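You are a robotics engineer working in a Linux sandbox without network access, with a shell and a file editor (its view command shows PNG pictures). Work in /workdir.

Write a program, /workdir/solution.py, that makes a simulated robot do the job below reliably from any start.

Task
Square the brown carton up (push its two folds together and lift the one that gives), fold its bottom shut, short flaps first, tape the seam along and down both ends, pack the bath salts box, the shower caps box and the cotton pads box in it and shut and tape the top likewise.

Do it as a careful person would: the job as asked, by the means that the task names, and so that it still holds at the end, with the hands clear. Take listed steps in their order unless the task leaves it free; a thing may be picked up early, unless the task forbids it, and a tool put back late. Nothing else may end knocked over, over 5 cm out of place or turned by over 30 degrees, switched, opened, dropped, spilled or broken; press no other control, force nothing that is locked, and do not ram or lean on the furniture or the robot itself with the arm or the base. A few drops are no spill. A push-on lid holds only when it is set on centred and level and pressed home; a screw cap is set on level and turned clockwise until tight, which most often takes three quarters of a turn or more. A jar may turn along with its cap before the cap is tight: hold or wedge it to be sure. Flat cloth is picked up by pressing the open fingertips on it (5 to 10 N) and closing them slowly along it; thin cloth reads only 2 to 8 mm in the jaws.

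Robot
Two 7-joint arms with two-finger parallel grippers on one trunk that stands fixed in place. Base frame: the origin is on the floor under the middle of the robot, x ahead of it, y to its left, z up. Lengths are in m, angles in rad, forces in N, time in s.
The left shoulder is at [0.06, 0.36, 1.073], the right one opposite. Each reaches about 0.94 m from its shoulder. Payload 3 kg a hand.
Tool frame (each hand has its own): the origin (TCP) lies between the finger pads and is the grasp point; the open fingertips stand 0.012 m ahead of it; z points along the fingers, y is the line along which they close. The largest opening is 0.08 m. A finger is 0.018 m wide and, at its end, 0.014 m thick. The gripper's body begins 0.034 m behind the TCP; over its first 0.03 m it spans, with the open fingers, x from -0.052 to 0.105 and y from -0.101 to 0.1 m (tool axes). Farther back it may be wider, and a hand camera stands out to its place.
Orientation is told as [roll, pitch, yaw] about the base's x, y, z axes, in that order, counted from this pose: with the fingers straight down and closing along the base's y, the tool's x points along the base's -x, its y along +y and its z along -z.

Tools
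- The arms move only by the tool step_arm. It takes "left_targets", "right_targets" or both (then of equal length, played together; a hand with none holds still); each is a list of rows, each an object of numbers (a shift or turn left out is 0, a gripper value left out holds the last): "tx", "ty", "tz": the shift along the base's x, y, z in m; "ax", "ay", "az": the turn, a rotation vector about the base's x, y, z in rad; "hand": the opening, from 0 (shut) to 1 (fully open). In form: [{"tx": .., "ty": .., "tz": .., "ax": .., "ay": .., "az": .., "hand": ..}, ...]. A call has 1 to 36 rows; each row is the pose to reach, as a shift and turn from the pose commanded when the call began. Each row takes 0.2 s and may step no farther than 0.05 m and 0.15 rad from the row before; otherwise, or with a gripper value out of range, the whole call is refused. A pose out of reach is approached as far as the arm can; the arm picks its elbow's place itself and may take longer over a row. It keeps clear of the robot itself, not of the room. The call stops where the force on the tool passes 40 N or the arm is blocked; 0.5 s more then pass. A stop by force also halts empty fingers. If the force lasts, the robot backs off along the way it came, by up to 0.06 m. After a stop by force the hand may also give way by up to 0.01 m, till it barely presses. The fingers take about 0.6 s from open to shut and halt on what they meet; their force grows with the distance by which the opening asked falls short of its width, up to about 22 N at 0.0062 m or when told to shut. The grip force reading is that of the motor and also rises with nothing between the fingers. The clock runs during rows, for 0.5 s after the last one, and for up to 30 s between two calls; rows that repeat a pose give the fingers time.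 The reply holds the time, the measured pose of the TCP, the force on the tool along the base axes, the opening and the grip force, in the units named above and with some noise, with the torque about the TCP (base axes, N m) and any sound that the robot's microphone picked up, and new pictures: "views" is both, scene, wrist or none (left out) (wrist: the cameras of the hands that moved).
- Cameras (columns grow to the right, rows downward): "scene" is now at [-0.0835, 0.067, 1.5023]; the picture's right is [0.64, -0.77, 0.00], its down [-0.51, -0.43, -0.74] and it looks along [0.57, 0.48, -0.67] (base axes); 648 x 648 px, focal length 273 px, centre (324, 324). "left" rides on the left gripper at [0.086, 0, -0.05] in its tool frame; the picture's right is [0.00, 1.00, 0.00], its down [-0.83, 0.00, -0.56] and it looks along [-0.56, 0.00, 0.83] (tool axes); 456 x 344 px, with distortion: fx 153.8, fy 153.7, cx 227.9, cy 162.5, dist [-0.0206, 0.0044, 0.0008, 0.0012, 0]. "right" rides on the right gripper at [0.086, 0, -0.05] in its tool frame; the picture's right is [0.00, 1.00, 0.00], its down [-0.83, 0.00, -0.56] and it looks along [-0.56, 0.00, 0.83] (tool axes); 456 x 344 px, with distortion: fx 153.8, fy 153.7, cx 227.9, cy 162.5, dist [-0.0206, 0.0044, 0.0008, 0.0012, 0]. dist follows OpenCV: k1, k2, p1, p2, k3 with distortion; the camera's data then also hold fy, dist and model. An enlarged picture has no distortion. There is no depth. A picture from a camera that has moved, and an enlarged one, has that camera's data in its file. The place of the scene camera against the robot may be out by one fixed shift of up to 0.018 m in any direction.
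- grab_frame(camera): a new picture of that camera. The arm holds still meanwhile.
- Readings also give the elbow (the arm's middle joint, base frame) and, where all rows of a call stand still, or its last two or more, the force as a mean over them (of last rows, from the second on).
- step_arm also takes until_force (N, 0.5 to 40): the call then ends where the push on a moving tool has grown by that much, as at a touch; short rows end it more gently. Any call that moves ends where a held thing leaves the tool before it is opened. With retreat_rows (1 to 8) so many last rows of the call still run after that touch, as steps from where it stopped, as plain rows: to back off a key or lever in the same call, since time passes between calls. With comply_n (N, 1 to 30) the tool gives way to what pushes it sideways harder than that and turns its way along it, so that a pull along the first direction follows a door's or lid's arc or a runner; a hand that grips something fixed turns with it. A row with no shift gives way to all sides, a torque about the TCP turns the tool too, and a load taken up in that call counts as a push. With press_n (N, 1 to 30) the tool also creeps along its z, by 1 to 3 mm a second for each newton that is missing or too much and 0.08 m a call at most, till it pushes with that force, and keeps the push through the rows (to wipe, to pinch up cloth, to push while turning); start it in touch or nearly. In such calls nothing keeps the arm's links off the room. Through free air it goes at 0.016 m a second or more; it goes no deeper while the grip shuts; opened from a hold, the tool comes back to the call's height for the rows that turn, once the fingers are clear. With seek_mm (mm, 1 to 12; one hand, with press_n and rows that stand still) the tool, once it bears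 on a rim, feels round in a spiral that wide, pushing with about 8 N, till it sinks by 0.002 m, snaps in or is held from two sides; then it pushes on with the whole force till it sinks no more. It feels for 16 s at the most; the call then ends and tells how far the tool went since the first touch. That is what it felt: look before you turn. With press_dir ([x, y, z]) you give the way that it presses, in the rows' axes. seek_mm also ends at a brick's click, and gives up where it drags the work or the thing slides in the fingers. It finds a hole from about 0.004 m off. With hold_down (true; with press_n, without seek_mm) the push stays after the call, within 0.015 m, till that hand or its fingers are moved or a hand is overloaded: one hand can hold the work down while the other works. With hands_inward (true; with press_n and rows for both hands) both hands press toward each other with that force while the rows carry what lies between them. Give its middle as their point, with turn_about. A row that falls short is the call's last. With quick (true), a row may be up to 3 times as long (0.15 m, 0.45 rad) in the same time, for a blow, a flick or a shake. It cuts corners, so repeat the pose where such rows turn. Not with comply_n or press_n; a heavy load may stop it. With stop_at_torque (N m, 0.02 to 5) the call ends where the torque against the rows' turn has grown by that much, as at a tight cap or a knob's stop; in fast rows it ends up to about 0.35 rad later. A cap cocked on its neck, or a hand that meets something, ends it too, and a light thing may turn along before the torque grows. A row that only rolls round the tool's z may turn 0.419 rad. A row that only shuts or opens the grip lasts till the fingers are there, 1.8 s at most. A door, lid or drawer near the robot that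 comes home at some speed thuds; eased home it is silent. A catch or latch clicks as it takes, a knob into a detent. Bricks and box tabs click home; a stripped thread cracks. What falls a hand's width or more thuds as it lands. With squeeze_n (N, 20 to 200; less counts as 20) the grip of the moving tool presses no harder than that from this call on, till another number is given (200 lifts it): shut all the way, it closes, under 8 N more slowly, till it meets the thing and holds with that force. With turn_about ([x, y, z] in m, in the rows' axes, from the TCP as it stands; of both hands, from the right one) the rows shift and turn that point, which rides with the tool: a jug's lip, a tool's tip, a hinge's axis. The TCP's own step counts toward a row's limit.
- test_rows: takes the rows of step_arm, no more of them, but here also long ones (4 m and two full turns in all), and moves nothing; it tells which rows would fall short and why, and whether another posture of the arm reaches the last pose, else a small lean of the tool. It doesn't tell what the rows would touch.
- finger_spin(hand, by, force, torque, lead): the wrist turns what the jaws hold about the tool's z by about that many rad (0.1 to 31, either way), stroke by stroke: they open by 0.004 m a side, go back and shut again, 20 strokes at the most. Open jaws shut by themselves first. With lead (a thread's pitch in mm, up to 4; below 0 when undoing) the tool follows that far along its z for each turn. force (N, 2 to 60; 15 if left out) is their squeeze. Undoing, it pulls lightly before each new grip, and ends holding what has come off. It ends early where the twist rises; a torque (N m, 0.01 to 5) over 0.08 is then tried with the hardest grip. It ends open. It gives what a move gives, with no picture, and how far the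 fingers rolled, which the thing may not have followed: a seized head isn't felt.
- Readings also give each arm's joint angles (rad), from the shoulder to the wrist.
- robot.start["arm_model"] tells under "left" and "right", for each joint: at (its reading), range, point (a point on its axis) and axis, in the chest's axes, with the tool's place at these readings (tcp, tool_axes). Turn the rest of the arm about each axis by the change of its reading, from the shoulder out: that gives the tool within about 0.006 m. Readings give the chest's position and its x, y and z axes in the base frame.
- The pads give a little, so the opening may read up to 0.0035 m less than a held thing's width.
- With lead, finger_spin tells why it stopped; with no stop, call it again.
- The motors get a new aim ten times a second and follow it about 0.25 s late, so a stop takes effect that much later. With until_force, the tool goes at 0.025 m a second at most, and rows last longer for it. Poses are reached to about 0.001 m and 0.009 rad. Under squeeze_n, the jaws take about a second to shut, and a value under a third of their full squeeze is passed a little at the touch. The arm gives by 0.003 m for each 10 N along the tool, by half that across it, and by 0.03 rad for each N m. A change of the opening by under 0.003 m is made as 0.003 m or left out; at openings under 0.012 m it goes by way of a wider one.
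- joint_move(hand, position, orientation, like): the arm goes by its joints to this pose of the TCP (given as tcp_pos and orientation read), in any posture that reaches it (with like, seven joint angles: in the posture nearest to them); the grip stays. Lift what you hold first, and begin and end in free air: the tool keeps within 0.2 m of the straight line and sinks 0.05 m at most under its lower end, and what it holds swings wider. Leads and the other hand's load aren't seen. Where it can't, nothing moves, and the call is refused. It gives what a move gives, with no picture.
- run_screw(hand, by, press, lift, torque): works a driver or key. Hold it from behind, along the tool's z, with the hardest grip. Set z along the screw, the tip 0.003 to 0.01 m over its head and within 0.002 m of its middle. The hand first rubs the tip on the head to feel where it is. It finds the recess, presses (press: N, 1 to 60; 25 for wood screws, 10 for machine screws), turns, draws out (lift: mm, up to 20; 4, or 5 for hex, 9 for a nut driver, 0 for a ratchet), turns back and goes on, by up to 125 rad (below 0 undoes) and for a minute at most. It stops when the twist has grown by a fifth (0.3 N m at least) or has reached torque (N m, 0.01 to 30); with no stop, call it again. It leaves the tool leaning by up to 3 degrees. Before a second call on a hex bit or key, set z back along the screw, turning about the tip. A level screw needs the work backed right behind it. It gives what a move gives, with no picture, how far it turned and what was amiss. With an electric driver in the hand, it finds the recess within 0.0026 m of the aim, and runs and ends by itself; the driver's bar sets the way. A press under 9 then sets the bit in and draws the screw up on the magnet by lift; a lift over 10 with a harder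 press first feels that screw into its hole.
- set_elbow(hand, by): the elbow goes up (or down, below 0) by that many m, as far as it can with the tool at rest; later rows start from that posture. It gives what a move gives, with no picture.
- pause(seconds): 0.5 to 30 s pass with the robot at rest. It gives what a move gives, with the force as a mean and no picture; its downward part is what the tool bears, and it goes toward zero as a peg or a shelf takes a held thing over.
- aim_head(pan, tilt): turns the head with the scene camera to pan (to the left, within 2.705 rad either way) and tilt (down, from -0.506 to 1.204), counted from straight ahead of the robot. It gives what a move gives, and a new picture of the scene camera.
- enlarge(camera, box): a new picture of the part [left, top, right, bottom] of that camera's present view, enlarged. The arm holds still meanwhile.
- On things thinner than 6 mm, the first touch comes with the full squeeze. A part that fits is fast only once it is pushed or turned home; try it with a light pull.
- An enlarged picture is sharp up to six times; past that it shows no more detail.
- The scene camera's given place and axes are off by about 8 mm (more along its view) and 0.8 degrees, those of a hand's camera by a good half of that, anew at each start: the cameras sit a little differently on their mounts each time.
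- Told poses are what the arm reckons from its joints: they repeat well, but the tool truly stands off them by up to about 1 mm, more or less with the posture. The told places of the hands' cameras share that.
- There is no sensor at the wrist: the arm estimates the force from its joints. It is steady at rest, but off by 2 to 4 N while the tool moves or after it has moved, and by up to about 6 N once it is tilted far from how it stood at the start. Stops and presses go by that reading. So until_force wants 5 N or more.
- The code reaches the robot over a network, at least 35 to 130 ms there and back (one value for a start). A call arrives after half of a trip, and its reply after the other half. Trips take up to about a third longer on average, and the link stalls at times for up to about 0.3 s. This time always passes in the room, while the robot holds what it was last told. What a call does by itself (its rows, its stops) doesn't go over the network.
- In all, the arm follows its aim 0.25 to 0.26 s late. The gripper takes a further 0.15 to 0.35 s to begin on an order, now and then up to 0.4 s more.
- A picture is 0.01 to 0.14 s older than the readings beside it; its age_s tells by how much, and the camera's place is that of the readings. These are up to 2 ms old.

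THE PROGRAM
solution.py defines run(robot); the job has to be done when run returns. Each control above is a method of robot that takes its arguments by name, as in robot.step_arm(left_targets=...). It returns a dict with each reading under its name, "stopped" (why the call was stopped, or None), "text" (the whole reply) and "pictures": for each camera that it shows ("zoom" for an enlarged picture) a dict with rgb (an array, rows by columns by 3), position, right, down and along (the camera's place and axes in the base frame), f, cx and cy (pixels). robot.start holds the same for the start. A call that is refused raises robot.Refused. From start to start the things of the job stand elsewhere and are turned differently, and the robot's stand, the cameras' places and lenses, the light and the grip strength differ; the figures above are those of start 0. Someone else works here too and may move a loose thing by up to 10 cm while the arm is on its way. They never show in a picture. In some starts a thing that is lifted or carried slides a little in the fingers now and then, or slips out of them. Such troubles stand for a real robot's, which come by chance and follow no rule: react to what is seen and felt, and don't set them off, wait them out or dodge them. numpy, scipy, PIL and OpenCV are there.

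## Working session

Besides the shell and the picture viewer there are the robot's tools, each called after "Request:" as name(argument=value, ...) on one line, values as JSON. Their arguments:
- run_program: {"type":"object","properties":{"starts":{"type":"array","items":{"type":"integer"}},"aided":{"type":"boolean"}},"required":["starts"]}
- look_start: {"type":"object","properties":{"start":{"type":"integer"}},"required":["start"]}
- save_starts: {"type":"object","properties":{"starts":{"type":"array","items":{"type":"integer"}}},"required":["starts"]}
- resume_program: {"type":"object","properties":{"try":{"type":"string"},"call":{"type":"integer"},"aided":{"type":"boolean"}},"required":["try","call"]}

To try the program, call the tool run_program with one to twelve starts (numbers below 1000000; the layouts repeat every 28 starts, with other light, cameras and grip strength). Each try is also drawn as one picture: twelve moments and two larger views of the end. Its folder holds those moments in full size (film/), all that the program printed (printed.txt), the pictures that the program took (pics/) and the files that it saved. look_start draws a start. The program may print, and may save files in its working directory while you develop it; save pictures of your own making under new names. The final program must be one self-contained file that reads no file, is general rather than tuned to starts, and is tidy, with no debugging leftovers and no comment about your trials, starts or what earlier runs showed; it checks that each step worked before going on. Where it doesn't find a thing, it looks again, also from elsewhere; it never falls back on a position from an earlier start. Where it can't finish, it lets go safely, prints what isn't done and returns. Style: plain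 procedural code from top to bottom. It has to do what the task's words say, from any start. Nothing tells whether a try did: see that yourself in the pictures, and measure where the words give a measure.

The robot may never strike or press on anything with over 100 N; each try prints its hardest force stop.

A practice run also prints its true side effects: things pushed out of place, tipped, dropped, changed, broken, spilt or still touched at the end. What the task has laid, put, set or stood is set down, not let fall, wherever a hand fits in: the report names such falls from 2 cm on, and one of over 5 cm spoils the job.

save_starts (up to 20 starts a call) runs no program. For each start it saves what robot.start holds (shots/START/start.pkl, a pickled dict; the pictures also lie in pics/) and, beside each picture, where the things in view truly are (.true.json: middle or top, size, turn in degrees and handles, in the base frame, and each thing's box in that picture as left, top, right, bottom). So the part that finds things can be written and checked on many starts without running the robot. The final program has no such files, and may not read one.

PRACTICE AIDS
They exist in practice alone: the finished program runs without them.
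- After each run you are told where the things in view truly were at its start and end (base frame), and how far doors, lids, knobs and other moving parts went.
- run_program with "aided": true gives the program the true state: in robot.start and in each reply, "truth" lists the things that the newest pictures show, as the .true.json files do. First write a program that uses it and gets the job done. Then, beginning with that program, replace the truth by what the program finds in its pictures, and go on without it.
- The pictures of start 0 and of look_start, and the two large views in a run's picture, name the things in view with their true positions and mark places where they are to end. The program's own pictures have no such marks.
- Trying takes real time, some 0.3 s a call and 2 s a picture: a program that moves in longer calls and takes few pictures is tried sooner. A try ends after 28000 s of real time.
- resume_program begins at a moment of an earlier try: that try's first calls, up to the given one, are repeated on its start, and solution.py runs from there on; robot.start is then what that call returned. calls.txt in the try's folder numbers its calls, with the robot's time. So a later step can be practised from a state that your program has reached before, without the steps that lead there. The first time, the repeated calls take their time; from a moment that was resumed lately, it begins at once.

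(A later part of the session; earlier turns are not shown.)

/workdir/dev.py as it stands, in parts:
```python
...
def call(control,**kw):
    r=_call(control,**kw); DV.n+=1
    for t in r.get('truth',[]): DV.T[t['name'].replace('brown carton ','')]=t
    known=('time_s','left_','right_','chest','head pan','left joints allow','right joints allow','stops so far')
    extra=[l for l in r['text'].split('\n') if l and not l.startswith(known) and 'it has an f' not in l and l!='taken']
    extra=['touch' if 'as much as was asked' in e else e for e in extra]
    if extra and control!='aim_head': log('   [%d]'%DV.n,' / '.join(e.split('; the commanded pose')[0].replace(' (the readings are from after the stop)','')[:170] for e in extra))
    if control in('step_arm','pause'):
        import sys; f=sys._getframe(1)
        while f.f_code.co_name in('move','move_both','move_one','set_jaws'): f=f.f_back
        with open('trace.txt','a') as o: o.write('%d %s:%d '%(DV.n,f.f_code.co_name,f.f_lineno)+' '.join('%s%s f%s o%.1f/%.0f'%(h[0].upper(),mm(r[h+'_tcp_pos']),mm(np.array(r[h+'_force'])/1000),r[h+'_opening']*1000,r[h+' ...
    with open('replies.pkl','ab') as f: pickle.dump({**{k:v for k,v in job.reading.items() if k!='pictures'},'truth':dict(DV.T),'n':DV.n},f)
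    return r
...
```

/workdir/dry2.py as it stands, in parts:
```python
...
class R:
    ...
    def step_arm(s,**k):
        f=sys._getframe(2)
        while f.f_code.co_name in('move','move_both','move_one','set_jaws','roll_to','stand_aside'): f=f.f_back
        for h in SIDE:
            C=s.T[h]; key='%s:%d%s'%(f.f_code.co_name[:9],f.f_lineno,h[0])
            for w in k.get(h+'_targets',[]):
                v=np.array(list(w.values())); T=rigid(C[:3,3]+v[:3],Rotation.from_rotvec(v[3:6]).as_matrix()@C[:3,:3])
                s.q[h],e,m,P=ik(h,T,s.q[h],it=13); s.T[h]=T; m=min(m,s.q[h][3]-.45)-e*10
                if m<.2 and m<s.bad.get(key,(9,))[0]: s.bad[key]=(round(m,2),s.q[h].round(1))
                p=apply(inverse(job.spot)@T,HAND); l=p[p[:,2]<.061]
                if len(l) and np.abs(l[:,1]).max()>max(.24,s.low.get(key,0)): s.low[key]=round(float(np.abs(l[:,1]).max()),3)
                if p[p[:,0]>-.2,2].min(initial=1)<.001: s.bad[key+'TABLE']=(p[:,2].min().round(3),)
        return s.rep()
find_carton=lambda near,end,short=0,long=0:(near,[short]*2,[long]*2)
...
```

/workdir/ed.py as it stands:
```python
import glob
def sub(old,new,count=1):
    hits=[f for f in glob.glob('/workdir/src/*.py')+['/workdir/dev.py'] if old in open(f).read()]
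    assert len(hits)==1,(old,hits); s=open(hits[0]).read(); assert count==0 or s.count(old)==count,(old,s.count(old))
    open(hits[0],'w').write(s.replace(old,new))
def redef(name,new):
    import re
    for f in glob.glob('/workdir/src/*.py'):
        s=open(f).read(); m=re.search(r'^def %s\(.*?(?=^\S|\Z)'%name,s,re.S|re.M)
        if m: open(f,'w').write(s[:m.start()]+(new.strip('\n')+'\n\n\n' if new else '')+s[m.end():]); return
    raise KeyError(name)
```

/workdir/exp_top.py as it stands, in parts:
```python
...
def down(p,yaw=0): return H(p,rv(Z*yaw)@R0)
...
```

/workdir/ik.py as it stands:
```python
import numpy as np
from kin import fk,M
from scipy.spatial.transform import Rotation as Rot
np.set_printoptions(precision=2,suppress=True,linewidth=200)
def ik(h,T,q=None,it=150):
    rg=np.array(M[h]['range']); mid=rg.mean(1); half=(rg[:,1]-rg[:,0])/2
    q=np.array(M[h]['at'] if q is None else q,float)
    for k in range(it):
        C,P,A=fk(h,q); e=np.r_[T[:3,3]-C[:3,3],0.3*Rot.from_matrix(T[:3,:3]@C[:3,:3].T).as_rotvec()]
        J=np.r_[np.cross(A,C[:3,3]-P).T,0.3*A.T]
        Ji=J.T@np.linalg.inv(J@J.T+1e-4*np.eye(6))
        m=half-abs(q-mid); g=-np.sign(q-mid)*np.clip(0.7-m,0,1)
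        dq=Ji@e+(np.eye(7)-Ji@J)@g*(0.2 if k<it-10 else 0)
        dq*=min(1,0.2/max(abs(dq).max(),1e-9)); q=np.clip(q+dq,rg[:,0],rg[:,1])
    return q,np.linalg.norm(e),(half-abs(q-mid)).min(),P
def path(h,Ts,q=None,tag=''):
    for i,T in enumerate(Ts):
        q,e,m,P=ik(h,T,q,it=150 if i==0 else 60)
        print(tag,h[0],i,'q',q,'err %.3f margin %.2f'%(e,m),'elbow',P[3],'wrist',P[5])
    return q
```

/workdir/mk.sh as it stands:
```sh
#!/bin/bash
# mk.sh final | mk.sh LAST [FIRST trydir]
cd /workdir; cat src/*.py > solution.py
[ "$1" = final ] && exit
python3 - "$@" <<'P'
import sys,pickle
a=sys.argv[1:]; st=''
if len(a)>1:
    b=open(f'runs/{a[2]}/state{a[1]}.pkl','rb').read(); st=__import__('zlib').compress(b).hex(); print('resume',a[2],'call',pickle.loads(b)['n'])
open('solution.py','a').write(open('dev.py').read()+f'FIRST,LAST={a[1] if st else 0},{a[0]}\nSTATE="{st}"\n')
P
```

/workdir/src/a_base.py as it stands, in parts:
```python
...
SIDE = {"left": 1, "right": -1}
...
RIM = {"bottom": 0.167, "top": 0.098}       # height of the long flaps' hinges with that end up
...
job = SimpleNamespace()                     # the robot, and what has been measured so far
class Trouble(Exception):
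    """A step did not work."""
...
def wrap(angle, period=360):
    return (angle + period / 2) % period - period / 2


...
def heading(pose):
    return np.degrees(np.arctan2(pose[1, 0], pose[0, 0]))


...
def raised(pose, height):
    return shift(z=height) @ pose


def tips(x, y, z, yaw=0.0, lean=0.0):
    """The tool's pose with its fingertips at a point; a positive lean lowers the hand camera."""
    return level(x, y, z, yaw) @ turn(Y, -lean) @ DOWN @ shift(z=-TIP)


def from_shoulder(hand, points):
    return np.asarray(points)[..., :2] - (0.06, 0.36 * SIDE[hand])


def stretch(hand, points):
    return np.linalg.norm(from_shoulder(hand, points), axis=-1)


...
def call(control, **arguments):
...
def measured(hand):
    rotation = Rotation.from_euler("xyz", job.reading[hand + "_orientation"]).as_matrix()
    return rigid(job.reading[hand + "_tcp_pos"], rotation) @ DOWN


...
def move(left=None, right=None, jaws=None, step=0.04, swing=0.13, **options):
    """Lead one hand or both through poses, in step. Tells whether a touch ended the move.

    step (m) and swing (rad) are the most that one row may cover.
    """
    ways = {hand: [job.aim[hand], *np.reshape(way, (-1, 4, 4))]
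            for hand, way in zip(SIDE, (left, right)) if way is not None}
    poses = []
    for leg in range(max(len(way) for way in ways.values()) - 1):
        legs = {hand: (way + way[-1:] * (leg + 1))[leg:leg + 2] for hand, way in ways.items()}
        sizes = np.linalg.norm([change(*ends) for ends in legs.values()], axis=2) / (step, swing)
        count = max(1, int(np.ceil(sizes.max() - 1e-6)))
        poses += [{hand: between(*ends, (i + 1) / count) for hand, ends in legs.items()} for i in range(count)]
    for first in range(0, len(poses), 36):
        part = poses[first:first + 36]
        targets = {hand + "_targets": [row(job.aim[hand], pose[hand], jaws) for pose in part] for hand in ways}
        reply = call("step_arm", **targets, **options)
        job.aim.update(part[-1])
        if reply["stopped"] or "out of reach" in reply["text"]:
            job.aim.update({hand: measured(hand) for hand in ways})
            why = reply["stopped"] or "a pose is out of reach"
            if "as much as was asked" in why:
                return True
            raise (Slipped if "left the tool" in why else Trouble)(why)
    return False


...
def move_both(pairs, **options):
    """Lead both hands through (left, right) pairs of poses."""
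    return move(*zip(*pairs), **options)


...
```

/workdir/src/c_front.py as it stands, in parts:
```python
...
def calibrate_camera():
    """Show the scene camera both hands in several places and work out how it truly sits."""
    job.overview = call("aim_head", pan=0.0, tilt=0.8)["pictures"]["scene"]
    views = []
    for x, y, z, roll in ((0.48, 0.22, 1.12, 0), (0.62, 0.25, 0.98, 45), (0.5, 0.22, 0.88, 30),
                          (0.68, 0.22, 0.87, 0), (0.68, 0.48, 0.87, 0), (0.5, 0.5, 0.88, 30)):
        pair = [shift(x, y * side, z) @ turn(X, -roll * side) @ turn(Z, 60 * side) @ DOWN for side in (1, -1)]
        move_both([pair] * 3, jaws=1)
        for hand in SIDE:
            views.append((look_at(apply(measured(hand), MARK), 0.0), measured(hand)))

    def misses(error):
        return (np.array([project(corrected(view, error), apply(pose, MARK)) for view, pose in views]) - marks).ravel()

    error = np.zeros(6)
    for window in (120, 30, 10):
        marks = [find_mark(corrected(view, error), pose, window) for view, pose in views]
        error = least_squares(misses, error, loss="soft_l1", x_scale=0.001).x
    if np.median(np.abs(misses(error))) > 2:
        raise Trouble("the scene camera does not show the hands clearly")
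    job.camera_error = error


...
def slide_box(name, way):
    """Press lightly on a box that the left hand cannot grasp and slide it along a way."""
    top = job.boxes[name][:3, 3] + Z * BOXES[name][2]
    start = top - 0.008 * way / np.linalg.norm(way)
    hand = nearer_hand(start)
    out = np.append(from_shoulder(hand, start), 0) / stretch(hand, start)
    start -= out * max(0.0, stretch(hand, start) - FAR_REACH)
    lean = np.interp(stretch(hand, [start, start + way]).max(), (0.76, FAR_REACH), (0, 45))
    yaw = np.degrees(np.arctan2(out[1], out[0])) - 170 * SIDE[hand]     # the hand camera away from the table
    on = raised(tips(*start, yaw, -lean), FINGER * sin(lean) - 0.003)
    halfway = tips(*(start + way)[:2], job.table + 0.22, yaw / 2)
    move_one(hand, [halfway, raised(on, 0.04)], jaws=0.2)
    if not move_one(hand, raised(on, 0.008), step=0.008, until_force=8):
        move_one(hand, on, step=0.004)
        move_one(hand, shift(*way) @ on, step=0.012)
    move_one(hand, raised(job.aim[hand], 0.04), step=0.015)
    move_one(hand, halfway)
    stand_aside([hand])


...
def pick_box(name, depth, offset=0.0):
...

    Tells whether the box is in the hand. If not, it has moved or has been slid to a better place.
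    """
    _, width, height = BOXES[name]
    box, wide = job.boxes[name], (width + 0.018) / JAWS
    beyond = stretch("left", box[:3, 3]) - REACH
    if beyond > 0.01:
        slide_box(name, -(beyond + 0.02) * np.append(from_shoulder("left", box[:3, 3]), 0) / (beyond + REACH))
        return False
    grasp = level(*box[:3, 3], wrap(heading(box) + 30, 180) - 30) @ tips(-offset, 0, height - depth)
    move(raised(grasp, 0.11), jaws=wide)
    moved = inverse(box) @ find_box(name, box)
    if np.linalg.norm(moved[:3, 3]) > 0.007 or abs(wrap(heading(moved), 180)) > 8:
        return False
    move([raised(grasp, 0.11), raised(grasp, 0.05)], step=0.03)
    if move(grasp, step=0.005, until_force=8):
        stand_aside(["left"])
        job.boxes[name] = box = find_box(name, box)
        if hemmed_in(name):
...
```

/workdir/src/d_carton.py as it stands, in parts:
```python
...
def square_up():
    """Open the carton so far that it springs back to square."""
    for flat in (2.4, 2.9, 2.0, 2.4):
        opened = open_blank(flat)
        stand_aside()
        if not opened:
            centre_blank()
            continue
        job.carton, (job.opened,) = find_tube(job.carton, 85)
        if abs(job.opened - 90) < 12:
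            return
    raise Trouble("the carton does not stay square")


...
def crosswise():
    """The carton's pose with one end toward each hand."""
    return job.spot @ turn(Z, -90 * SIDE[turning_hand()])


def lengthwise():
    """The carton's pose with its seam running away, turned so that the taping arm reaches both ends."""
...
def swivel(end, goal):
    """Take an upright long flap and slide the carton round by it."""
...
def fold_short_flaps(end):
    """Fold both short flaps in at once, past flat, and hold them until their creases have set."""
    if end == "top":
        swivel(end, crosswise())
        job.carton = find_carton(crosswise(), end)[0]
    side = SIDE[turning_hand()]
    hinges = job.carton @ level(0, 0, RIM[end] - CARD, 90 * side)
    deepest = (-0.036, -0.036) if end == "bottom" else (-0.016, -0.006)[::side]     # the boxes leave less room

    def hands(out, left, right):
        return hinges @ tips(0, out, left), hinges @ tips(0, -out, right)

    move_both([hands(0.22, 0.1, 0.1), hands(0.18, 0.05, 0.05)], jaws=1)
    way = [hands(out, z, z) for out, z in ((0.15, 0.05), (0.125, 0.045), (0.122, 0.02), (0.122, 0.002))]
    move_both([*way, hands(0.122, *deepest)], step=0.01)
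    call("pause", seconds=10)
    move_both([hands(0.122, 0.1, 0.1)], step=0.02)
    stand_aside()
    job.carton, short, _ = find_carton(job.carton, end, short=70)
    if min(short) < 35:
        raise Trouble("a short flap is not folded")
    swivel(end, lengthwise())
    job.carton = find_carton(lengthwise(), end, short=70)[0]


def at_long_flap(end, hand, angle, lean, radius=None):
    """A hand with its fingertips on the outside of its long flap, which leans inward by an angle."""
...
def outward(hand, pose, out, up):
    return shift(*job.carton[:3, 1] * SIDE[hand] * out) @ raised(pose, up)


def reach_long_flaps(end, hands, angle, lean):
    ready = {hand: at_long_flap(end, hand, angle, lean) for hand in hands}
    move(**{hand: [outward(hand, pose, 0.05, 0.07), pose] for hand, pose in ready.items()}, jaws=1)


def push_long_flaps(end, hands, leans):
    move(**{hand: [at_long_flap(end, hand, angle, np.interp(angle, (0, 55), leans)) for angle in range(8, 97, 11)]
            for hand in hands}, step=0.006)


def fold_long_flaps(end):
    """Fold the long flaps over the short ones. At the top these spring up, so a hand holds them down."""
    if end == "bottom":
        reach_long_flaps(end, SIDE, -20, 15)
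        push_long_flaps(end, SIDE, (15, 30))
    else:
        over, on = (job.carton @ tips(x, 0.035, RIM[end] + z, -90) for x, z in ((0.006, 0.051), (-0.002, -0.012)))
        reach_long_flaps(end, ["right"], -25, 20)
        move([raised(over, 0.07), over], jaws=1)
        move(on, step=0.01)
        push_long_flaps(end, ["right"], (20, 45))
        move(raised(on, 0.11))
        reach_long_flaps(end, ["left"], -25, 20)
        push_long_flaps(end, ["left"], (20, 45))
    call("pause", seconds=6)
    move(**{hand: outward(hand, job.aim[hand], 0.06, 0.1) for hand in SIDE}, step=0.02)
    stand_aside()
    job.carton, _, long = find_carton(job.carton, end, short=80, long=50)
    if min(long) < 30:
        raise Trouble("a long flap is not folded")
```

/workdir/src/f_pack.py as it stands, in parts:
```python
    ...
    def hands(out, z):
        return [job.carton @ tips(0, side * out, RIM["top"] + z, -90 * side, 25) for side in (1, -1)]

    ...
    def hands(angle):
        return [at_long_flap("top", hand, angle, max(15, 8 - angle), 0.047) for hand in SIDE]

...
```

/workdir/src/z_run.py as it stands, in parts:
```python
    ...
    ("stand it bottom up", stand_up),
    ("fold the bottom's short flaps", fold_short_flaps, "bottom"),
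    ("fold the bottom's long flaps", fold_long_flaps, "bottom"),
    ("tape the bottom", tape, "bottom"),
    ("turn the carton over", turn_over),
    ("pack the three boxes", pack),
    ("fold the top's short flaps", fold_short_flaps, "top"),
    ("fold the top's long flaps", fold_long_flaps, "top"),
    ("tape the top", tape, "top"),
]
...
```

View /workdir/pics/m.png

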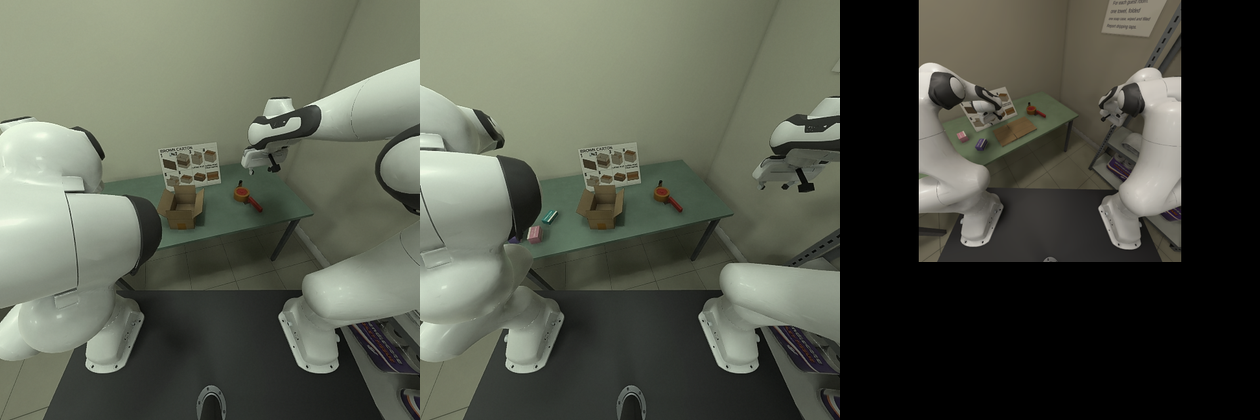

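```bash
cd /workdir
python3 - <<'E'
from ed import *
redef('stand_aside','''
def take_bearings(hands):
    """Count further moves from the measured poses; the hands must be at rest and touch nothing."""
    job.aim.update({hand: measured(hand) for hand in hands})


def withdraw(rests):
    """Take hands up and then to poses of rest, with their elbows up and out of the scene camera's view."""
    move(**{hand: [raised(job.aim[hand], max(0.0, job.table + 0.27 - job.aim[hand][2, 3])), rest, rest, rest]
            for hand, rest in rests.items()})
    for hand, rest in rests.items():
        ahead, elbow = from_shoulder(hand, [rest[:3, 3], job.reading[hand + "_elbow"]])
        if abs(np.linalg.det([ahead, elbow])) > 0.06 * np.linalg.norm(ahead):
            call("set_elbow", hand=hand, by=0.2)
    take_bearings(rests)


def stand_aside(hands=tuple(SIDE)):
    withdraw({hand: job.spot @ tips(-0.13, 0.38 * SIDE[hand], 0.34) for hand in hands})


def clear_view():
    withdraw({hand: tips(0.43, 0.5 * side, 1.15) for hand, side in SIDE.items()})
''')
import re
s=open('src/c_front.py').read(); s=re.sub(r'def clear_view\(\):.*?\n\n\n','',s,1,re.S); open('src/c_front.py','w').write(s)
sub("            job.aim.update({hand: measured(hand) for hand in ways})","            take_bearings(ways)")
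sub("(0.68, 0.48, 0.87, 0), (0.5, 0.5, 0.88, 30)","(0.68, 0.42, 0.87, 0), (0.48, 0.42, 0.87, 0)")
sub("    halfway = tips(*(start + way)[:2], job.table + 0.22, yaw / 2)","    halfway = tips(*(start - out * max(0.0, stretch(hand, start) - 0.7))[:2], job.table + 0.22, yaw / 2)")
sub('''        return False
    move_both([hands(flat, -0.012), hands(flat, 0.014)], step=0.004)''','''        return False
    take_bearings(SIDE)
    move_both([hands(flat, -0.012), hands(flat, 0.014)], step=0.004)''')
sub("(2.4, 2.9, 2.0, 2.4)","(2.1, 1.7, 2.6, 2.1)")
sub('''    if end == "top":
        swivel(end, crosswise())''','''    if abs(wrap(heading(job.carton) - heading(crosswise()))) > 20:
        swivel(end, crosswise())''')
sub('''    deepest = (-0.036, -0.036) if end == "bottom" else (-0.016, -0.006)[::side]     # the boxes leave less room
''','')
sub('''    move_both([*way, hands(0.122, *deepest)], step=0.01)
    call("pause", seconds=10)
    move_both([hands(0.122, 0.1, 0.1)], step=0.02)
''','''    if end == "bottom":
        way += [hands(0.122, -0.036, -0.036), hands(0.128, -0.04, -0.04)]
    else:
        way += [hands(0.122, *(-0.016, -0.006)[::side])]    # the boxes leave less room
    move_both(way, step=0.01)
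    call("pause", seconds=10)
    move_both([way[-2], hands(0.122, 0.1, 0.1)], step=0.02)
''')
sub('''    job.carton, short, _ = find_carton(job.carton, end, short=70)
    if min(short) < 35:
        raise Trouble("a short flap is not folded")
    swivel(end, lengthwise())
    job.carton = find_carton(lengthwise(), end, short=70)[0]
''','''    job.carton, short, _ = find_carton(job.carton, end, short=70)
    return min(short) > 30
''')
sub('''    move(**{hand: [at_long_flap(end, hand, angle, np.interp(angle, (0, 55), leans)) for angle in range(8, 97, 11)]
            for hand in hands}, step=0.006)
''','''    """Push long flaps down flat. Tells whether they went there without jamming on the short ones."""
    def ways(angles):
        return {hand: [at_long_flap(end, hand, angle, np.interp(angle, (0, 55), leans)) for angle in angles]
                for hand in hands}

    if move(**ways(range(8, 53, 11)), step=0.005, until_force=25):
        return False
    move(**ways(range(63, 97, 11)), step=0.006)
    return True
''')
redef('fold_long_flaps','''
def fold_long_flaps(end):
    """Fold the long flaps over the short ones. At the top these spring up, so a hand holds them down."""
    swivel(end, lengthwise())
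    job.carton = find_carton(lengthwise(), end, short=70)[0]
    if end == "bottom":
        reach_long_flaps(end, SIDE, -20, 15)
        flat = push_long_flaps(end, SIDE, (15, 30))
    else:
        over, on = (job.carton @ tips(x, 0.035, RIM[end] + z, -90) for x, z in ((0.006, 0.051), (-0.002, -0.012)))
        reach_long_flaps(end, ["right"], -25, 20)
        move([raised(over, 0.07), over], jaws=1)
        move(on, step=0.01)
        flat = push_long_flaps(end, ["right"], (20, 45))
        move(raised(on, 0.11))
        reach_long_flaps(end, ["left"], -25, 20)
        flat = flat and push_long_flaps(end, ["left"], (20, 45))
    if flat:
        call("pause", seconds=6)
    move(**{hand: outward(hand, job.aim[hand], 0.06, 0.1) for hand in SIDE}, step=0.02)
    stand_aside()
    job.carton, _, long = find_carton(job.carton, end, short=80, long=50 if flat else 10)
    return flat and min(long) > 25


def shut(end):
    for _ in range(3):
        if fold_short_flaps(end) and fold_long_flaps(end):
            return
    raise Trouble("the flaps do not stay folded")
''')
sub('''    ("fold the bottom's short flaps", fold_short_flaps, "bottom"),
    ("fold the bottom's long flaps", fold_long_flaps, "bottom"),
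''','''    ("fold the bottom shut", shut, "bottom"),
''')
sub('''    ("fold the top's short flaps", fold_short_flaps, "top"),
    ("fold the top's long flaps", fold_long_flaps, "top"),
''','''    ("fold the top shut", shut, "top"),
''')
sub("known=('time_s',","known=('time_s','the elbow',")
E
sed -i 's/^    def pause(s,\*\*k).*/&\n    set_elbow=pause/; s/r\[h+._opening.\]=/r[h+"_elbow"]=[0,0,0]; &/' dry2.py; python3 dry2.py .69,0 | head -3 | cut -c1-200; ./mk.sh 12
```

```text
== .69,0
{'open_blan:759r': 0.325, 'open_blan:762r': 0.325, 'open_blan:766r': 0.299, 'open_blan:770l': 0.248, 'open_blan:773l': 0.266, 'open_blan:774l': 0.271, 'stand_up:807r': 0.255, 'stand_up:808r': 0.241, '<stdin>:27: DeprecationWarning: 'count' is passed as positional argument
```

Request:
run_program(starts=[15,27,2,1,3,5,7,8], aided=true)

```text
start 15: the program ran to its end; ended at 278 s after 154 calls; force stops 0; side effects: none; picture: runs/051_start15/film.png
truly, at the start (base frame, m): bath salts box middle [0.757, 0.215, 0.768], turned -137.0 degrees; brown carton inside top [0.676, -0.204, 0.817], turned -100.0 degrees; shower caps box middle [0.691, 0.049, 0.759], turned 39.0 degrees; cotton pads box middle [0.867, -0.006, 0.77], turned -70.0 degrees; brown carton back bottom flap middle [0.612, -0.335, 0.754], turned to 0.0 degrees (shut 90.0, open 0.0); brown carton back wall middle [0.694, -0.349, 0.754], turned to 178.0 degrees (shut 90.0, open 0.0); brown carton front bottom flap middle [0.635, -0.197, 0.745], turned to 0.0 degrees (shut 90.0, open 0.0); brown carton left bottom flap middle [0.645, -0.163, 0.751], turned to 0.0 degrees (shut 90.0, open 0.0); brown carton back top flap middle [0.777, -0.363, 0.754], turned to 0.0 degrees (shut 90.0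, open 0.0); brown carton left wall middle [0.723, -0.177, 0.751], turned to 2.0 degrees (shut 90.0, open 0.0); brown carton front top flap middle [0.8, -0.225, 0.745], turned to 0.0 degrees (shut 90.0, open 0.0); brown carton left top flap middle [0.802, -0.19, 0.751], turned to 0.0 degrees (shut 90.0, open 0.0)
truly, at the end (base frame, m): brown carton middle [0.679, -0.07, 0.862], turned -9.0 degrees; bath salts box middle [0.708, 0.3, 0.768], turned -180.0 degrees; brown carton inside top [0.69, 0.001, 0.904], turned -9.0 degrees; shower caps box middle [0.663, 0.4, 0.759], turned 1.0 degrees; cotton pads box middle [0.775, 0.395, 0.77], turned 0.0 degrees; red tape gun middle [0.87, -0.591, 0.772], turned -3.0 degrees; brown carton back bottom flap middle [0.703, 0.043, 0.933], turned to 51.1 degrees (shut 90.0, open 0.0); brown carton back wall middle [0.707, 0.071, 0.862], turned to 92.7 degrees (shut 90.0, open 0.0); brown carton left bottom flap middle [0.622, 0.01, 0.902], turned to 97.0 degrees (shut 90.0, open 0.0); brown carton left wall middle [0.587, 0.017, 0.862], turned to 87.3 degrees (shut 90.0, open 0.0); leaflet middle [1.059, -0.282, 0.876], turned -109.0 degrees
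truly, parts that move: brown carton back bottom flap turns from 90 (shut) to 0 (open) degrees: 0 at the start, 0 to 89.2 on the way, 51.1 at the end; brown carton back wall turns from 90 (shut) to 0 (open) degrees: 178 at the start, 46.6 to 178 on the way, 92.7 at the end; brown carton front bottom flap turns from 90 (shut) to 0 (open) degrees: 0 at the start, 0 to 85.3 on the way, 48.7 at the end; brown carton left bottom flap turns from 90 (shut) to 0 (open) degrees: 0 at the start, 0 to 160.7 on the way, 97 at the end; brown carton back top flap turns from 90 (shut) to 0 (open) degrees: 0 at the start, -0.3 to 1.2 on the way, 1.2 at the end; brown carton left wall turns from 90 (shut) to 0 (open) degrees: 2 at the start, 2 to 133.4 on the way, 87.3 at the end; brown carton front top flap turns from 90 (shut) to 0 (open) degrees: 0 at the start, 0 to 1.1 on the way, 1.1 at the end; brown carton left top flap turns from 90 (shut) to 0 (open) degrees: 0 at the start, 0 to 0 on the way, 0 at the end

start 27: the program ran to its end; ended at 255 s after 134 calls; force stops 1, the hardest at 40 N; side effects: supply carton back bottom is still touched; supply carton front bottom is still touched; tape gun is still touched; picture: runs/051_start27/film.png
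truly, at the start (base frame, m): brown carton middle [0.619, 0.12, 0.733], turned -75.0 degrees; bath salts box middle [0.531, 0.281, 0.756], turned 95.0 degrees; brown carton inside top [0.578, 0.11, 0.805], turned -75.0 degrees; shower caps box middle [0.59, 0.505, 0.747], turned -15.0 degrees; cotton pads box middle [0.418, 0.32, 0.758], turned 135.0 degrees; brown carton back wall middle [0.654, -0.015, 0.742], turned to 178.0 degrees (shut 90.0, open 0.0); brown carton back bottom flap middle [0.573, -0.036, 0.742], turned to 0.0 degrees (shut 90.0, open 0.0); brown carton back top flap middle [0.735, 0.006, 0.742], turned to 0.0 degrees (shut 90.0, open 0.0); brown carton front bottom flap middle [0.538, 0.099, 0.733], turned to 0.0 degrees (shut 90.0, open 0.0); brown carton left wall middle [0.61, 0.154, 0.739], turned to 2.0 degrees (shut 90.0, open 0.0); brown carton left bottom flap middle [0.533, 0.134, 0.739], turned to 0.0 degrees (shut 90.0, open 0.0); brown carton front top flap middle [0.7, 0.141, 0.733], turned to 0.0 degrees (shut 90.0, open 0.0); brown carton left top flap middle [0.687, 0.174, 0.739], turned to 0.0 degrees (shut 90.0, open 0.0); red tape gun middle [0.758, -0.242, 0.76], turned 25.0 degrees; leaflet middle [0.993, 0.145, 0.864], turned -75.0 degrees
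truly, at the end (base frame, m): brown carton middle [0.604, 0.094, 0.85], turned -2.0 degrees; bath salts box middle [0.451, 0.65, 0.756], turned -165.0 degrees; brown carton inside top [0.607, 0.166, 0.892], turned -2.0 degrees; shower caps box middle [0.59, 0.505, 0.747], turned -15.0 degrees; cotton pads box middle [0.449, 0.534, 0.758], turned -165.0 degrees; brown carton left bottom flap middle [0.539, 0.167, 0.891], turned to 95.4 degrees (shut 90.0, open 0.0); red tape gun middle [0.795, 0.155, 1.123], turned -87.0 degrees; brown carton front bottom flap middle [0.605, 0.129, 0.904], turned to 81.1 degrees (shut 90.0, open 0.0); brown carton left wall middle [0.503, 0.17, 0.85], turned to 87.2 degrees (shut 90.0, open 0.0); brown carton back bottom flap middle [0.615, 0.202, 0.903], turned to 83.2 degrees (shut 90.0, open 0.0); brown carton back wall middle [0.616, 0.237, 0.85], turned to 92.8 degrees (shut 90.0, open 0.0); brown carton left top flap middle [0.503, 0.17, 0.77], turned to -0.0 degrees (shut 90.0, open 0.0); brown carton front top flap middle [0.604, 0.094, 0.767], turned to 0.8 degrees (shut 90.0, open 0.0); brown carton back top flap middle [0.616, 0.236, 0.767], turned to 1.6 degrees (shut 90.0, open 0.0); leaflet middle [0.993, 0.145, 0.864], turned -75.0 degrees
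truly, parts that move: brown carton back wall turns from 90 (shut) to 0 (open) degrees: 178 at the start, 48 to 178 on the way, 92.8 at the end; brown carton back bottom flap turns from 90 (shut) to 0 (open) degrees: 0 at the start, 0 to 88 on the way, 83.2 at the end; brown carton back top flap turns from 90 (shut) to 0 (open) degrees: 0 at the start, 0 to 1.6 on the way, 1.6 at the end; brown carton front bottom flap turns from 90 (shut) to 0 (open) degrees: 0 at the start, 0 to 82.1 on the way, 81.1 at the end; brown carton left wall turns from 90 (shut) to 0 (open) degrees: 2 at the start, 2 to 132 on the way, 87.2 at the end; brown carton left bottom flap turns from 90 (shut) to 0 (open) degrees: 0 at the start, 0 to 158 on the way, 95.4 at the end; brown carton front top flap turns from 90 (shut) to 0 (open) degrees: 0 at the start, 0 to 0.8 on the way, 0.8 at the end; brown carton left top flap turns from 90 (shut) to 0 (open) degrees: 0 at the start, 0 to 0 on the way, -0 at the end

start 2: the program ran to its end; ended at 116 s after 83 calls; force stops 1, the hardest at 40 N; side effects: none; picture: runs/051_start2/film.png
truly, at the start (base frame, m): brown carton middle [0.577, -0.24, 0.738], turned -95.0 degrees; bath salts box middle [0.841, -0.176, 0.761], turned -87.0 degrees; brown carton inside top [0.536, -0.237, 0.81], turned -95.0 degrees; shower caps box middle [0.742, -0.002, 0.752], turned 63.0 degrees; cotton pads box middle [0.752, -0.13, 0.763], turned 44.0 degrees; brown carton back wall middle [0.565, -0.38, 0.747], turned to 178.0 degrees (shut 90.0, open 0.0); brown carton back bottom flap middle [0.482, -0.372, 0.747], turned to 0.0 degrees (shut 90.0, open 0.0); brown carton back top flap middle [0.649, -0.387, 0.747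], turned to 0.0 degrees (shut 90.0, open 0.0); brown carton front bottom flap middle [0.494, -0.233, 0.738], turned to 0.0 degrees (shut 90.0, open 0.0); brown carton left wall middle [0.581, -0.205, 0.744], turned to 2.0 degrees (shut 90.0, open 0.0); brown carton left bottom flap middle [0.501, -0.198, 0.744], turned to 0.0 degrees (shut 90.0, open 0.0); brown carton front top flap middle [0.661, -0.248, 0.738], turned to 0.0 degrees (shut 90.0, open 0.0); brown carton left top flap middle [0.66, -0.212, 0.744], turned to 0.0 degrees (shut 90.0, open 0.0)
truly, at the end (base frame, m): brown carton middle [0.575, -0.241, 0.738], turned -94.0 degrees; bath salts box middle [0.841, -0.176, 0.761], turned -87.0 degrees; brown carton inside top [0.533, -0.238, 0.81], turned -94.0 degrees; shower caps box middle [0.621, 0.29, 0.752], turned 172.0 degrees; cotton pads box middle [0.733, 0.276, 0.763], turned -7.0 degrees; brown carton left top flap middle [0.658, -0.211, 0.744], turned to 0.0 degrees (shut 90.0, open 0.0); brown carton front top flap middle [0.659, -0.247, 0.738], turned to 0.0 degrees (shut 90.0, open 0.0); leaflet middle [1.024, -0.386, 0.869], turned -94.0 degrees; brown carton left wall middle [0.578, -0.206, 0.744], turned to 2.0 degrees (shut 90.0, open 0.0); brown carton back top flap middle [0.649, -0.386, 0.747], turned to 0.0 degrees (shut 90.0, open 0.0); brown carton right top flap middle [0.642, -0.421, 0.74], turned to -0.0 degrees (shut 90.0, open 0.0); brown carton back wall middle [0.565, -0.38, 0.747], turned to 178.0 degrees (shut 90.0, open 0.0); brown carton left bottom flap middle [0.498, -0.2, 0.744], turned to 0.0 degrees (shut 90.0, open 0.0); brown carton front bottom flap middle [0.492, -0.235, 0.738], turned to 0.0 degrees (shut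 90.0, open 0.0); brown carton back bottom flap middle [0.482, -0.374, 0.747], turned to 0.0 degrees (shut 90.0, open 0.0); brown carton right bottom flap middle [0.483, -0.409, 0.74], turned to -0.0 degrees (shut 90.0, open 0.0)
truly, parts that move: brown carton back wall turns from 90 (shut) to 0 (open) degrees: 178 at the start, 178 to 178 on the way, 178 at the end; brown carton back bottom flap turns from 90 (shut) to 0 (open) degrees: 0 at the start, 0 to 0 on the way, 0 at the end; brown carton back top flap turns from 90 (shut) to 0 (open) degrees: 0 at the start, 0 to 0 on the way, 0 at the end; brown carton front bottom flap turns from 90 (shut) to 0 (open) degrees: 0 at the start, 0 to 0 on the way, 0 at the end; brown carton left wall turns from 90 (shut) to 0 (open) degrees: 2 at the start, 2 to 2 on the way, 2 at the end; brown carton left bottom flap turns from 90 (shut) to 0 (open) degrees: 0 at the start, 0 to 0 on the way, 0 at the end; brown carton front top flap turns from 90 (shut) to 0 (open) degrees: 0 at the start, 0 to 0 on the way, 0 at the end; brown carton left top flap turns from 90 (shut) to 0 (open) degrees: 0 at the start, 0 to 0 on the way, 0 at the end

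start 1: the program ran to its end; ended at 296 s after 158 calls; force stops 1, the hardest at 84 N; side effects: tape gun is still touched; picture: runs/051_start1/film.png
truly, at the start (base frame, m): bath salts box middle [0.505, -0.058, 0.764], turned -35.0 degrees; brown carton inside top [0.631, -0.212, 0.812], turned -94.0 degrees; shower caps box middle [0.567, 0.11, 0.755], turned 177.0 degrees; cotton pads box middle [0.749, -0.025, 0.766], turned -42.0 degrees; brown carton back bottom flap middle [0.58, -0.349, 0.749], turned to 0.0 degrees (shut 90.0, open 0.0); brown carton back wall middle [0.664, -0.354, 0.749], turned to 178.0 degrees (shut 90.0, open 0.0); red tape gun middle [0.549, -0.617, 0.768], turned -11.0 degrees; brown carton back top flap middle [0.748, -0.359, 0.749], turned to 0.0 degrees (shut 90.0, open 0.0); brown carton front bottom flap middle [0.589, -0.209, 0.741], turned to 0.0 degrees (shut 90.0, open 0.0); brown carton left bottom flap middle [0.595, -0.174, 0.747], turned to 0.0 degrees (shut 90.0, open 0.0); brown carton left wall middle [0.675, -0.179, 0.747], turned to 2.0 degrees (shut 90.0, open 0.0); brown carton front top flap middle [0.756, -0.219, 0.741], turned to 0.0 degrees (shut 90.0, open 0.0); brown carton left top flap middle [0.755, -0.184, 0.747], turned to 0.0 degrees (shut 90.0, open 0.0)
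truly, at the end (base frame, m): brown carton middle [0.628, -0.072, 0.858], turned 0.0 degrees; bath salts box middle [0.488, 0.3, 0.764], turned 0.0 degrees; brown carton inside top [0.628, -0.001, 0.9], turned 0.0 degrees; shower caps box middle [0.55, 0.39, 0.755], turned 180.0 degrees; cotton pads box middle [0.614, 0.3, 0.766], turned 0.0 degrees; red tape gun middle [0.553, -0.616, 0.768], turned -11.0 degrees; brown carton back bottom flap middle [0.634, 0.044, 0.929], turned to 50.0 degrees (shut 90.0, open 0.0); brown carton back wall middle [0.633, 0.071, 0.858], turned to 92.5 degrees (shut 90.0, open 0.0); brown carton left bottom flap middle [0.56, -0.002, 0.899], turned to 94.2 degrees (shut 90.0, open 0.0); brown carton left wall middle [0.524, -0.001, 0.858], turned to 87.5 degrees (shut 90.0, open 0.0)
truly, parts that move: brown carton back bottom flap turns from 90 (shut) to 0 (open) degrees: 0 at the start, 0 to 87.4 on the way, 50 at the end; brown carton back wall turns from 90 (shut) to 0 (open) degrees: 178 at the start, 47 to 178 on the way, 92.5 at the end; brown carton back top flap turns from 90 (shut) to 0 (open) degrees: 0 at the start, 0 to 0.8 on the way, 0.8 at the end; brown carton front bottom flap turns from 90 (shut) to 0 (open) degrees: 0 at the start, 0 to 85 on the way, 48.6 at the end; brown carton left bottom flap turns from 90 (shut) to 0 (open) degrees: 0 at the start, 0 to 156.2 on the way, 94.2 at the end; brown carton left wall turns from 90 (shut) to 0 (open) degrees: 2 at the start, 2 to 133 on the way, 87.5 at the end; brown carton front top flap turns from 90 (shut) to 0 (open) degrees: 0 at the start, 0 to 0.6 on the way, 0.6 at the end; brown carton left top flap turns from 90 (shut) to 0 (open) degrees: 0 at the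 start, 0 to 0 on the way, 0 at the end

start 3: the program ran to its end; ended at 703 s after 323 calls; force stops 0; side effects: none; picture: runs/051_start3/film.png
truly, at the start (base frame, m): brown carton middle [0.627, -0.075, 0.749], turned -92.0 degrees; bath salts box middle [0.613, 0.128, 0.773], turned 106.0 degrees; brown carton inside top [0.585, -0.074, 0.821], turned -92.0 degrees; shower caps box middle [0.505, 0.155, 0.764], turned -8.0 degrees; cotton pads box middle [0.668, 0.26, 0.775], turned 45.0 degrees; brown carton back wall middle [0.621, -0.215, 0.758], turned to 178.0 degrees (shut 90.0, open 0.0); brown carton back top flap middle [0.705, -0.218, 0.758], turned to 0.0 degrees (shut 90.0, open 0.0); brown carton back bottom flap middle [0.537, -0.212, 0.758], turned to 0.0 degrees (shut 90.0, open 0.0); brown carton front top flap middle [0.711, -0.078, 0.749], turned to 0.0 degrees (shut 90.0, open 0.0); brown carton front bottom flap middle [0.543, -0.072, 0.749], turned to 0.0 degrees (shut 90.0, open 0.0); brown carton left wall middle [0.628, -0.04, 0.756], turned to 2.0 degrees (shut 90.0, open 0.0); red tape gun middle [0.656, -0.463, 0.777], turned 8.0 degrees; brown carton left top flap middle [0.708, -0.043, 0.756], turned to 0.0 degrees (shut 90.0, open 0.0); brown carton left bottom flap middle [0.548, -0.037, 0.756], turned to 0.0 degrees (shut 90.0, open 0.0); leaflet middle [0.992, -0.16, 0.88], turned -92.0 degrees
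truly, at the end (base frame, m): brown carton middle [0.633, -0.072, 0.797], turned -180.0 degrees; bath salts box middle [0.682, -0.003, 0.78], turned 178.0 degrees; brown carton inside top [0.633, 0.0, 0.755], turned -180.0 degrees; shower caps box middle [0.682, -0.001, 0.821], turned -1.0 degrees; cotton pads box middle [0.581, -0.004, 0.782], turned 179.0 degrees; red tape gun middle [0.653, -0.459, 0.777], turned 7.0 degrees; brown carton back top flap middle [0.626, 0.036, 0.845], turned to 90.3 degrees (shut 90.0, open 0.0); brown carton front top flap middle [0.633, -0.037, 0.845], turned to 90.3 degrees (shut 90.0, open 0.0)
truly, parts that move: brown carton back wall turns from 90 (shut) to 0 (open) degrees: 178 at the start, 46.3 to 178 on the way, 92.7 at the end; brown carton back top flap turns from 90 (shut) to 0 (open) degrees: 0 at the start, -88.7 to 90.3 on the way, 90.3 at the end; brown carton back bottom flap turns from 90 (shut) to 0 (open) degrees: 0 at the start, 0 to 90.5 on the way, 90 at the end; brown carton front top flap turns from 90 (shut) to 0 (open) degrees: 0 at the start, -88.5 to 90.3 on the way, 90.3 at the end; brown carton front bottom flap turns from 90 (shut) to 0 (open) degrees: 0 at the start, -0.3 to 90.5 on the way, 90 at the end; brown carton left wall turns from 90 (shut) to 0 (open) degrees: 2 at the start, 2 to 133.7 on the way, 87.3 at the end; brown carton left top flap turns from 90 (shut) to 0 (open) degrees: 0 at the start, 0 to 93.2 on the way, 90 at the end; brown carton left bottom flap turns from 90 (shut) to 0 (open) degrees: 0 at the start, 0 to 155.8 on the way, 89.7 at the end

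start 5: the program ran to its end; ended at 88 s after 70 calls; force stops 1, the hardest at 40 N; side effects: bath salts is still touched; picture: runs/051_start5/film.png
truly, at the start (base frame, m): brown carton middle [0.583, -0.253, 0.741], turned -103.0 degrees; bath salts box middle [0.8, -0.073, 0.764], turned -89.0 degrees; brown carton inside top [0.542, -0.243, 0.812], turned -103.0 degrees; shower caps box middle [0.667, -0.117, 0.755], turned 164.0 degrees; cotton pads box middle [0.704, 0.033, 0.766], turned 29.0 degrees; brown carton back bottom flap middle [0.469, -0.37, 0.75], turned to 0.0 degrees (shut 90.0, open 0.0); brown carton back wall middle [0.551, -0.389, 0.75], turned to 178.0 degrees (shut 90.0, open 0.0); brown carton front bottom flap middle [0.502, -0.233, 0.741], turned to 0.0 degrees (shut 90.0, open 0.0); brown carton left bottom flap middle [0.513, -0.2, 0.747], turned to 0.0 degrees (shut 90.0, open 0.0); brown carton left wall middle [0.591, -0.218, 0.747], turned to 2.0 degrees (shut 90.0, open 0.0); brown carton back top flap middle [0.633, -0.408, 0.75], turned to 0.0 degrees (shut 90.0, open 0.0); brown carton front top flap middle [0.665, -0.272, 0.741], turned to 0.0 degrees (shut 90.0, open 0.0); brown carton left top flap middle [0.669, -0.237, 0.747], turned to 0.0 degrees (shut 90.0, open 0.0)
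truly, at the end (base frame, m): brown carton middle [0.583, -0.253, 0.741], turned -103.0 degrees; bath salts box middle [0.8, -0.072, 0.764], turned -89.0 degrees; brown carton inside top [0.542, -0.243, 0.812], turned -103.0 degrees; shower caps box middle [0.739, 0.23, 0.755], turned 167.0 degrees; cotton pads box middle [0.629, 0.245, 0.766], turned -13.0 degrees; brown carton left top flap middle [0.669, -0.237, 0.747], turned to 0.0 degrees (shut 90.0, open 0.0); brown carton front top flap middle [0.665, -0.272, 0.741], turned to 0.0 degrees (shut 90.0, open 0.0); brown carton left wall middle [0.591, -0.218, 0.747], turned to 2.0 degrees (shut 90.0, open 0.0); brown carton left bottom flap middle [0.513, -0.2, 0.747], turned to 0.0 degrees (shut 90.0, open 0.0); brown carton front bottom flap middle [0.502, -0.233, 0.741], turned to 0.0 degrees (shut 90.0, open 0.0); brown carton back top flap middle [0.633, -0.408, 0.75], turned to 0.0 degrees (shut 90.0, open 0.0); brown carton back wall middle [0.551, -0.389, 0.75], turned to 178.0 degrees (shut 90.0, open 0.0); leaflet middle [1.027, -0.424, 0.872], turned -102.0 degrees; brown carton right top flap middle [0.621, -0.441, 0.743], turned to -0.0 degrees (shut 90.0, open 0.0); brown carton back bottom flap middle [0.47, -0.37, 0.75], turned to 0.0 degrees (shut 90.0, open 0.0)
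truly, parts that move: brown carton back bottom flap turns from 90 (shut) to 0 (open) degrees: 0 at the start, 0 to 0 on the way, 0 at the end; brown carton back wall turns from 90 (shut) to 0 (open) degrees: 178 at the start, 178 to 178 on the way, 178 at the end; brown carton front bottom flap turns from 90 (shut) to 0 (open) degrees: 0 at the start, 0 to 0 on the way, 0 at the end; brown carton left bottom flap turns from 90 (shut) to 0 (open) degrees: 0 at the start, 0 to 0 on the way, 0 at the end; brown carton left wall turns from 90 (shut) to 0 (open) degrees: 2 at the start, 2 to 2 on the way, 2 at the end; brown carton back top flap turns from 90 (shut) to 0 (open) degrees: 0 at the start, 0 to 0 on the way, 0 at the end; brown carton front top flap turns from 90 (shut) to 0 (open) degrees: 0 at the start, 0 to 0 on the way, 0 at the end; brown carton left top flap turns from 90 (shut) to 0 (open) degrees: 0 at the start, 0 to 0 on the way, 0 at the end

start 7: the program ran to its end; ended at 728 s after 332 calls; force stops 0; side effects: none; picture: runs/051_start7/film.png
truly, at the start (base frame, m): bath salts box middle [0.763, 0.105, 0.77], turned -169.0 degrees; brown carton inside top [0.618, -0.178, 0.818], turned -128.0 degrees; shower caps box middle [0.54, 0.036, 0.761], turned -78.0 degrees; cotton pads box middle [0.686, -0.025, 0.772], turned -30.0 degrees; brown carton back wall middle [0.564, -0.314, 0.755], turned to 178.0 degrees (shut 90.0, open 0.0); brown carton back bottom flap middle [0.499, -0.262, 0.755], turned to 0.0 degrees (shut 90.0, open 0.0); brown carton back top flap middle [0.63, -0.366, 0.755], turned to 0.0 degrees (shut 90.0, open 0.0); brown carton right bottom flap middle [0.48, -0.292, 0.749], turned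 to -0.0 degrees (shut 90.0, open 0.0); brown carton left wall middle [0.673, -0.177, 0.753], turned to 2.0 degrees (shut 90.0, open 0.0); brown carton front bottom flap middle [0.586, -0.152, 0.746], turned to 0.0 degrees (shut 90.0, open 0.0); brown carton front top flap middle [0.717, -0.257, 0.746], turned to 0.0 degrees (shut 90.0, open 0.0); brown carton left bottom flap middle [0.611, -0.127, 0.753], turned to 0.0 degrees (shut 90.0, open 0.0); brown carton left top flap middle [0.736, -0.227, 0.753], turned to 0.0 degrees (shut 90.0, open 0.0); red tape gun middle [0.727, -0.582, 0.774], turned 7.0 degrees; leaflet middle [0.951, -0.151, 0.877], turned -96.0 degrees
truly, at the end (base frame, m): brown carton middle [0.634, -0.071, 0.795], turned -180.0 degrees; bath salts box middle [0.683, -0.002, 0.777], turned -180.0 degrees; brown carton inside top [0.634, 0.001, 0.752], turned -180.0 degrees; shower caps box middle [0.682, 0.0, 0.818], turned 0.0 degrees; cotton pads box middle [0.584, -0.002, 0.779], turned -179.0 degrees; brown carton back top flap middle [0.627, 0.037, 0.843], turned to 90.3 degrees (shut 90.0, open 0.0); brown carton front top flap middle [0.634, -0.035, 0.843], turned to 90.3 degrees (shut 90.0, open 0.0); brown carton back wall middle [0.627, 0.073, 0.795], turned to 92.8 degrees (shut 90.0, open 0.0)
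truly, parts that move: brown carton back wall turns from 90 (shut) to 0 (open) degrees: 178 at the start, 46.3 to 178 on the way, 92.8 at the end; brown carton back bottom flap turns from 90 (shut) to 0 (open) degrees: 0 at the start, 0 to 90.4 on the way, 90 at the end; brown carton back top flap turns from 90 (shut) to 0 (open) degrees: 0 at the start, -88.8 to 90.3 on the way, 90.3 at the end; brown carton right bottom flap turns from 90 (shut) to 0 (open) degrees: -0 at the start, -0 to 154.6 on the way, 89.7 at the end; brown carton left wall turns from 90 (shut) to 0 (open) degrees: 2 at the start, 2 to 133.7 on the way, 87.2 at the end; brown carton front bottom flap turns from 90 (shut) to 0 (open) degrees: 0 at the start, -0.1 to 90.5 on the way, 90 at the end; brown carton front top flap turns from 90 (shut) to 0 (open) degrees: 0 at the start, -88.1 to 90.3 on the way, 90.3 at the end; brown carton left bottom flap turns from 90 (shut) to 0 (open) degrees: 0 at the start, 0 to 158.2 on the way, 89.7 at the end

start 8: the program ran to its end; ended at 727 s after 340 calls; force stops 0; side effects: none; picture: runs/051_start8/film.png
truly, at the start (base frame, m): brown carton middle [0.655, -0.179, 0.732], turned -124.0 degrees; bath salts box middle [0.598, 0.003, 0.755], turned -121.0 degrees; brown carton inside top [0.62, -0.155, 0.803], turned -124.0 degrees; shower caps box middle [0.844, 0.06, 0.746], turned -168.0 degrees; cotton pads box middle [0.717, 0.088, 0.757], turned 147.0 degrees; brown carton back wall middle [0.576, -0.295, 0.741], turned to 178.0 degrees (shut 90.0, open 0.0); brown carton back bottom flap middle [0.507, -0.248, 0.741], turned to 0.0 degrees (shut 90.0, open 0.0); brown carton back top flap middle [0.645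, -0.342, 0.741], turned to 0.0 degrees (shut 90.0, open 0.0); brown carton front bottom flap middle [0.585, -0.132, 0.732], turned to 0.0 degrees (shut 90.0, open 0.0); brown carton front top flap middle [0.724, -0.226, 0.732], turned to 0.0 degrees (shut 90.0, open 0.0); brown carton left wall middle [0.674, -0.15, 0.738], turned to 2.0 degrees (shut 90.0, open 0.0); brown carton left bottom flap middle [0.608, -0.105, 0.738], turned to 0.0 degrees (shut 90.0, open 0.0); brown carton left top flap middle [0.741, -0.195, 0.738], turned to 0.0 degrees (shut 90.0, open 0.0); leaflet middle [0.902, -0.255, 0.863], turned -96.0 degrees; red tape gun middle [0.661, -0.599, 0.759], turned 5.0 degrees
truly, at the end (base frame, m): brown carton middle [0.634, -0.07, 0.78], turned -180.0 degrees; bath salts box middle [0.681, 0.0, 0.762], turned 179.0 degrees; brown carton inside top [0.633, 0.001, 0.738], turned -180.0 degrees; shower caps box middle [0.682, 0.002, 0.803], turned -180.0 degrees; cotton pads box middle [0.588, -0.001, 0.764], turned -1.0 degrees; red tape gun middle [0.66, -0.594, 0.759], turned 4.0 degrees; brown carton back top flap middle [0.626, 0.037, 0.828], turned to 90.3 degrees (shut 90.0, open 0.0); brown carton front top flap middle [0.633, -0.035, 0.828], turned to 90.3 degrees (shut 90.0, open 0.0); brown carton back wall middle [0.626, 0.073, 0.78], turned to 92.7 degrees (shut 90.0, open 0.0)
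truly, parts that move: brown carton back wall turns from 90 (shut) to 0 (open) degrees: 178 at the start, 47.2 to 178 on the way, 92.7 at the end; brown carton back bottom flap turns from 90 (shut) to 0 (open) degrees: 0 at the start, 0 to 90.4 on the way, 90 at the end; brown carton back top flap turns from 90 (shut) to 0 (open) degrees: 0 at the start, -89.5 to 90.3 on the way, 90.3 at the end; brown carton front bottom flap turns from 90 (shut) to 0 (open) degrees: 0 at the start, -0.5 to 90.5 on the way, 90 at the end; brown carton front top flap turns from 90 (shut) to 0 (open) degrees: 0 at the start, -87.9 to 90.3 on the way, 90.3 at the end; brown carton left wall turns from 90 (shut) to 0 (open) degrees: 2 at the start, 2 to 132.8 on the way, 87.3 at the end; brown carton left bottom flap turns from 90 (shut) to 0 (open) degrees: 0 at the start, 0 to 160.3 on the way, 89.7 at the end; brown carton left top flap turns from 90 (shut) to 0 (open) degrees: 0 at the start, 0 to 93.2 on the way, 90 at the end
```

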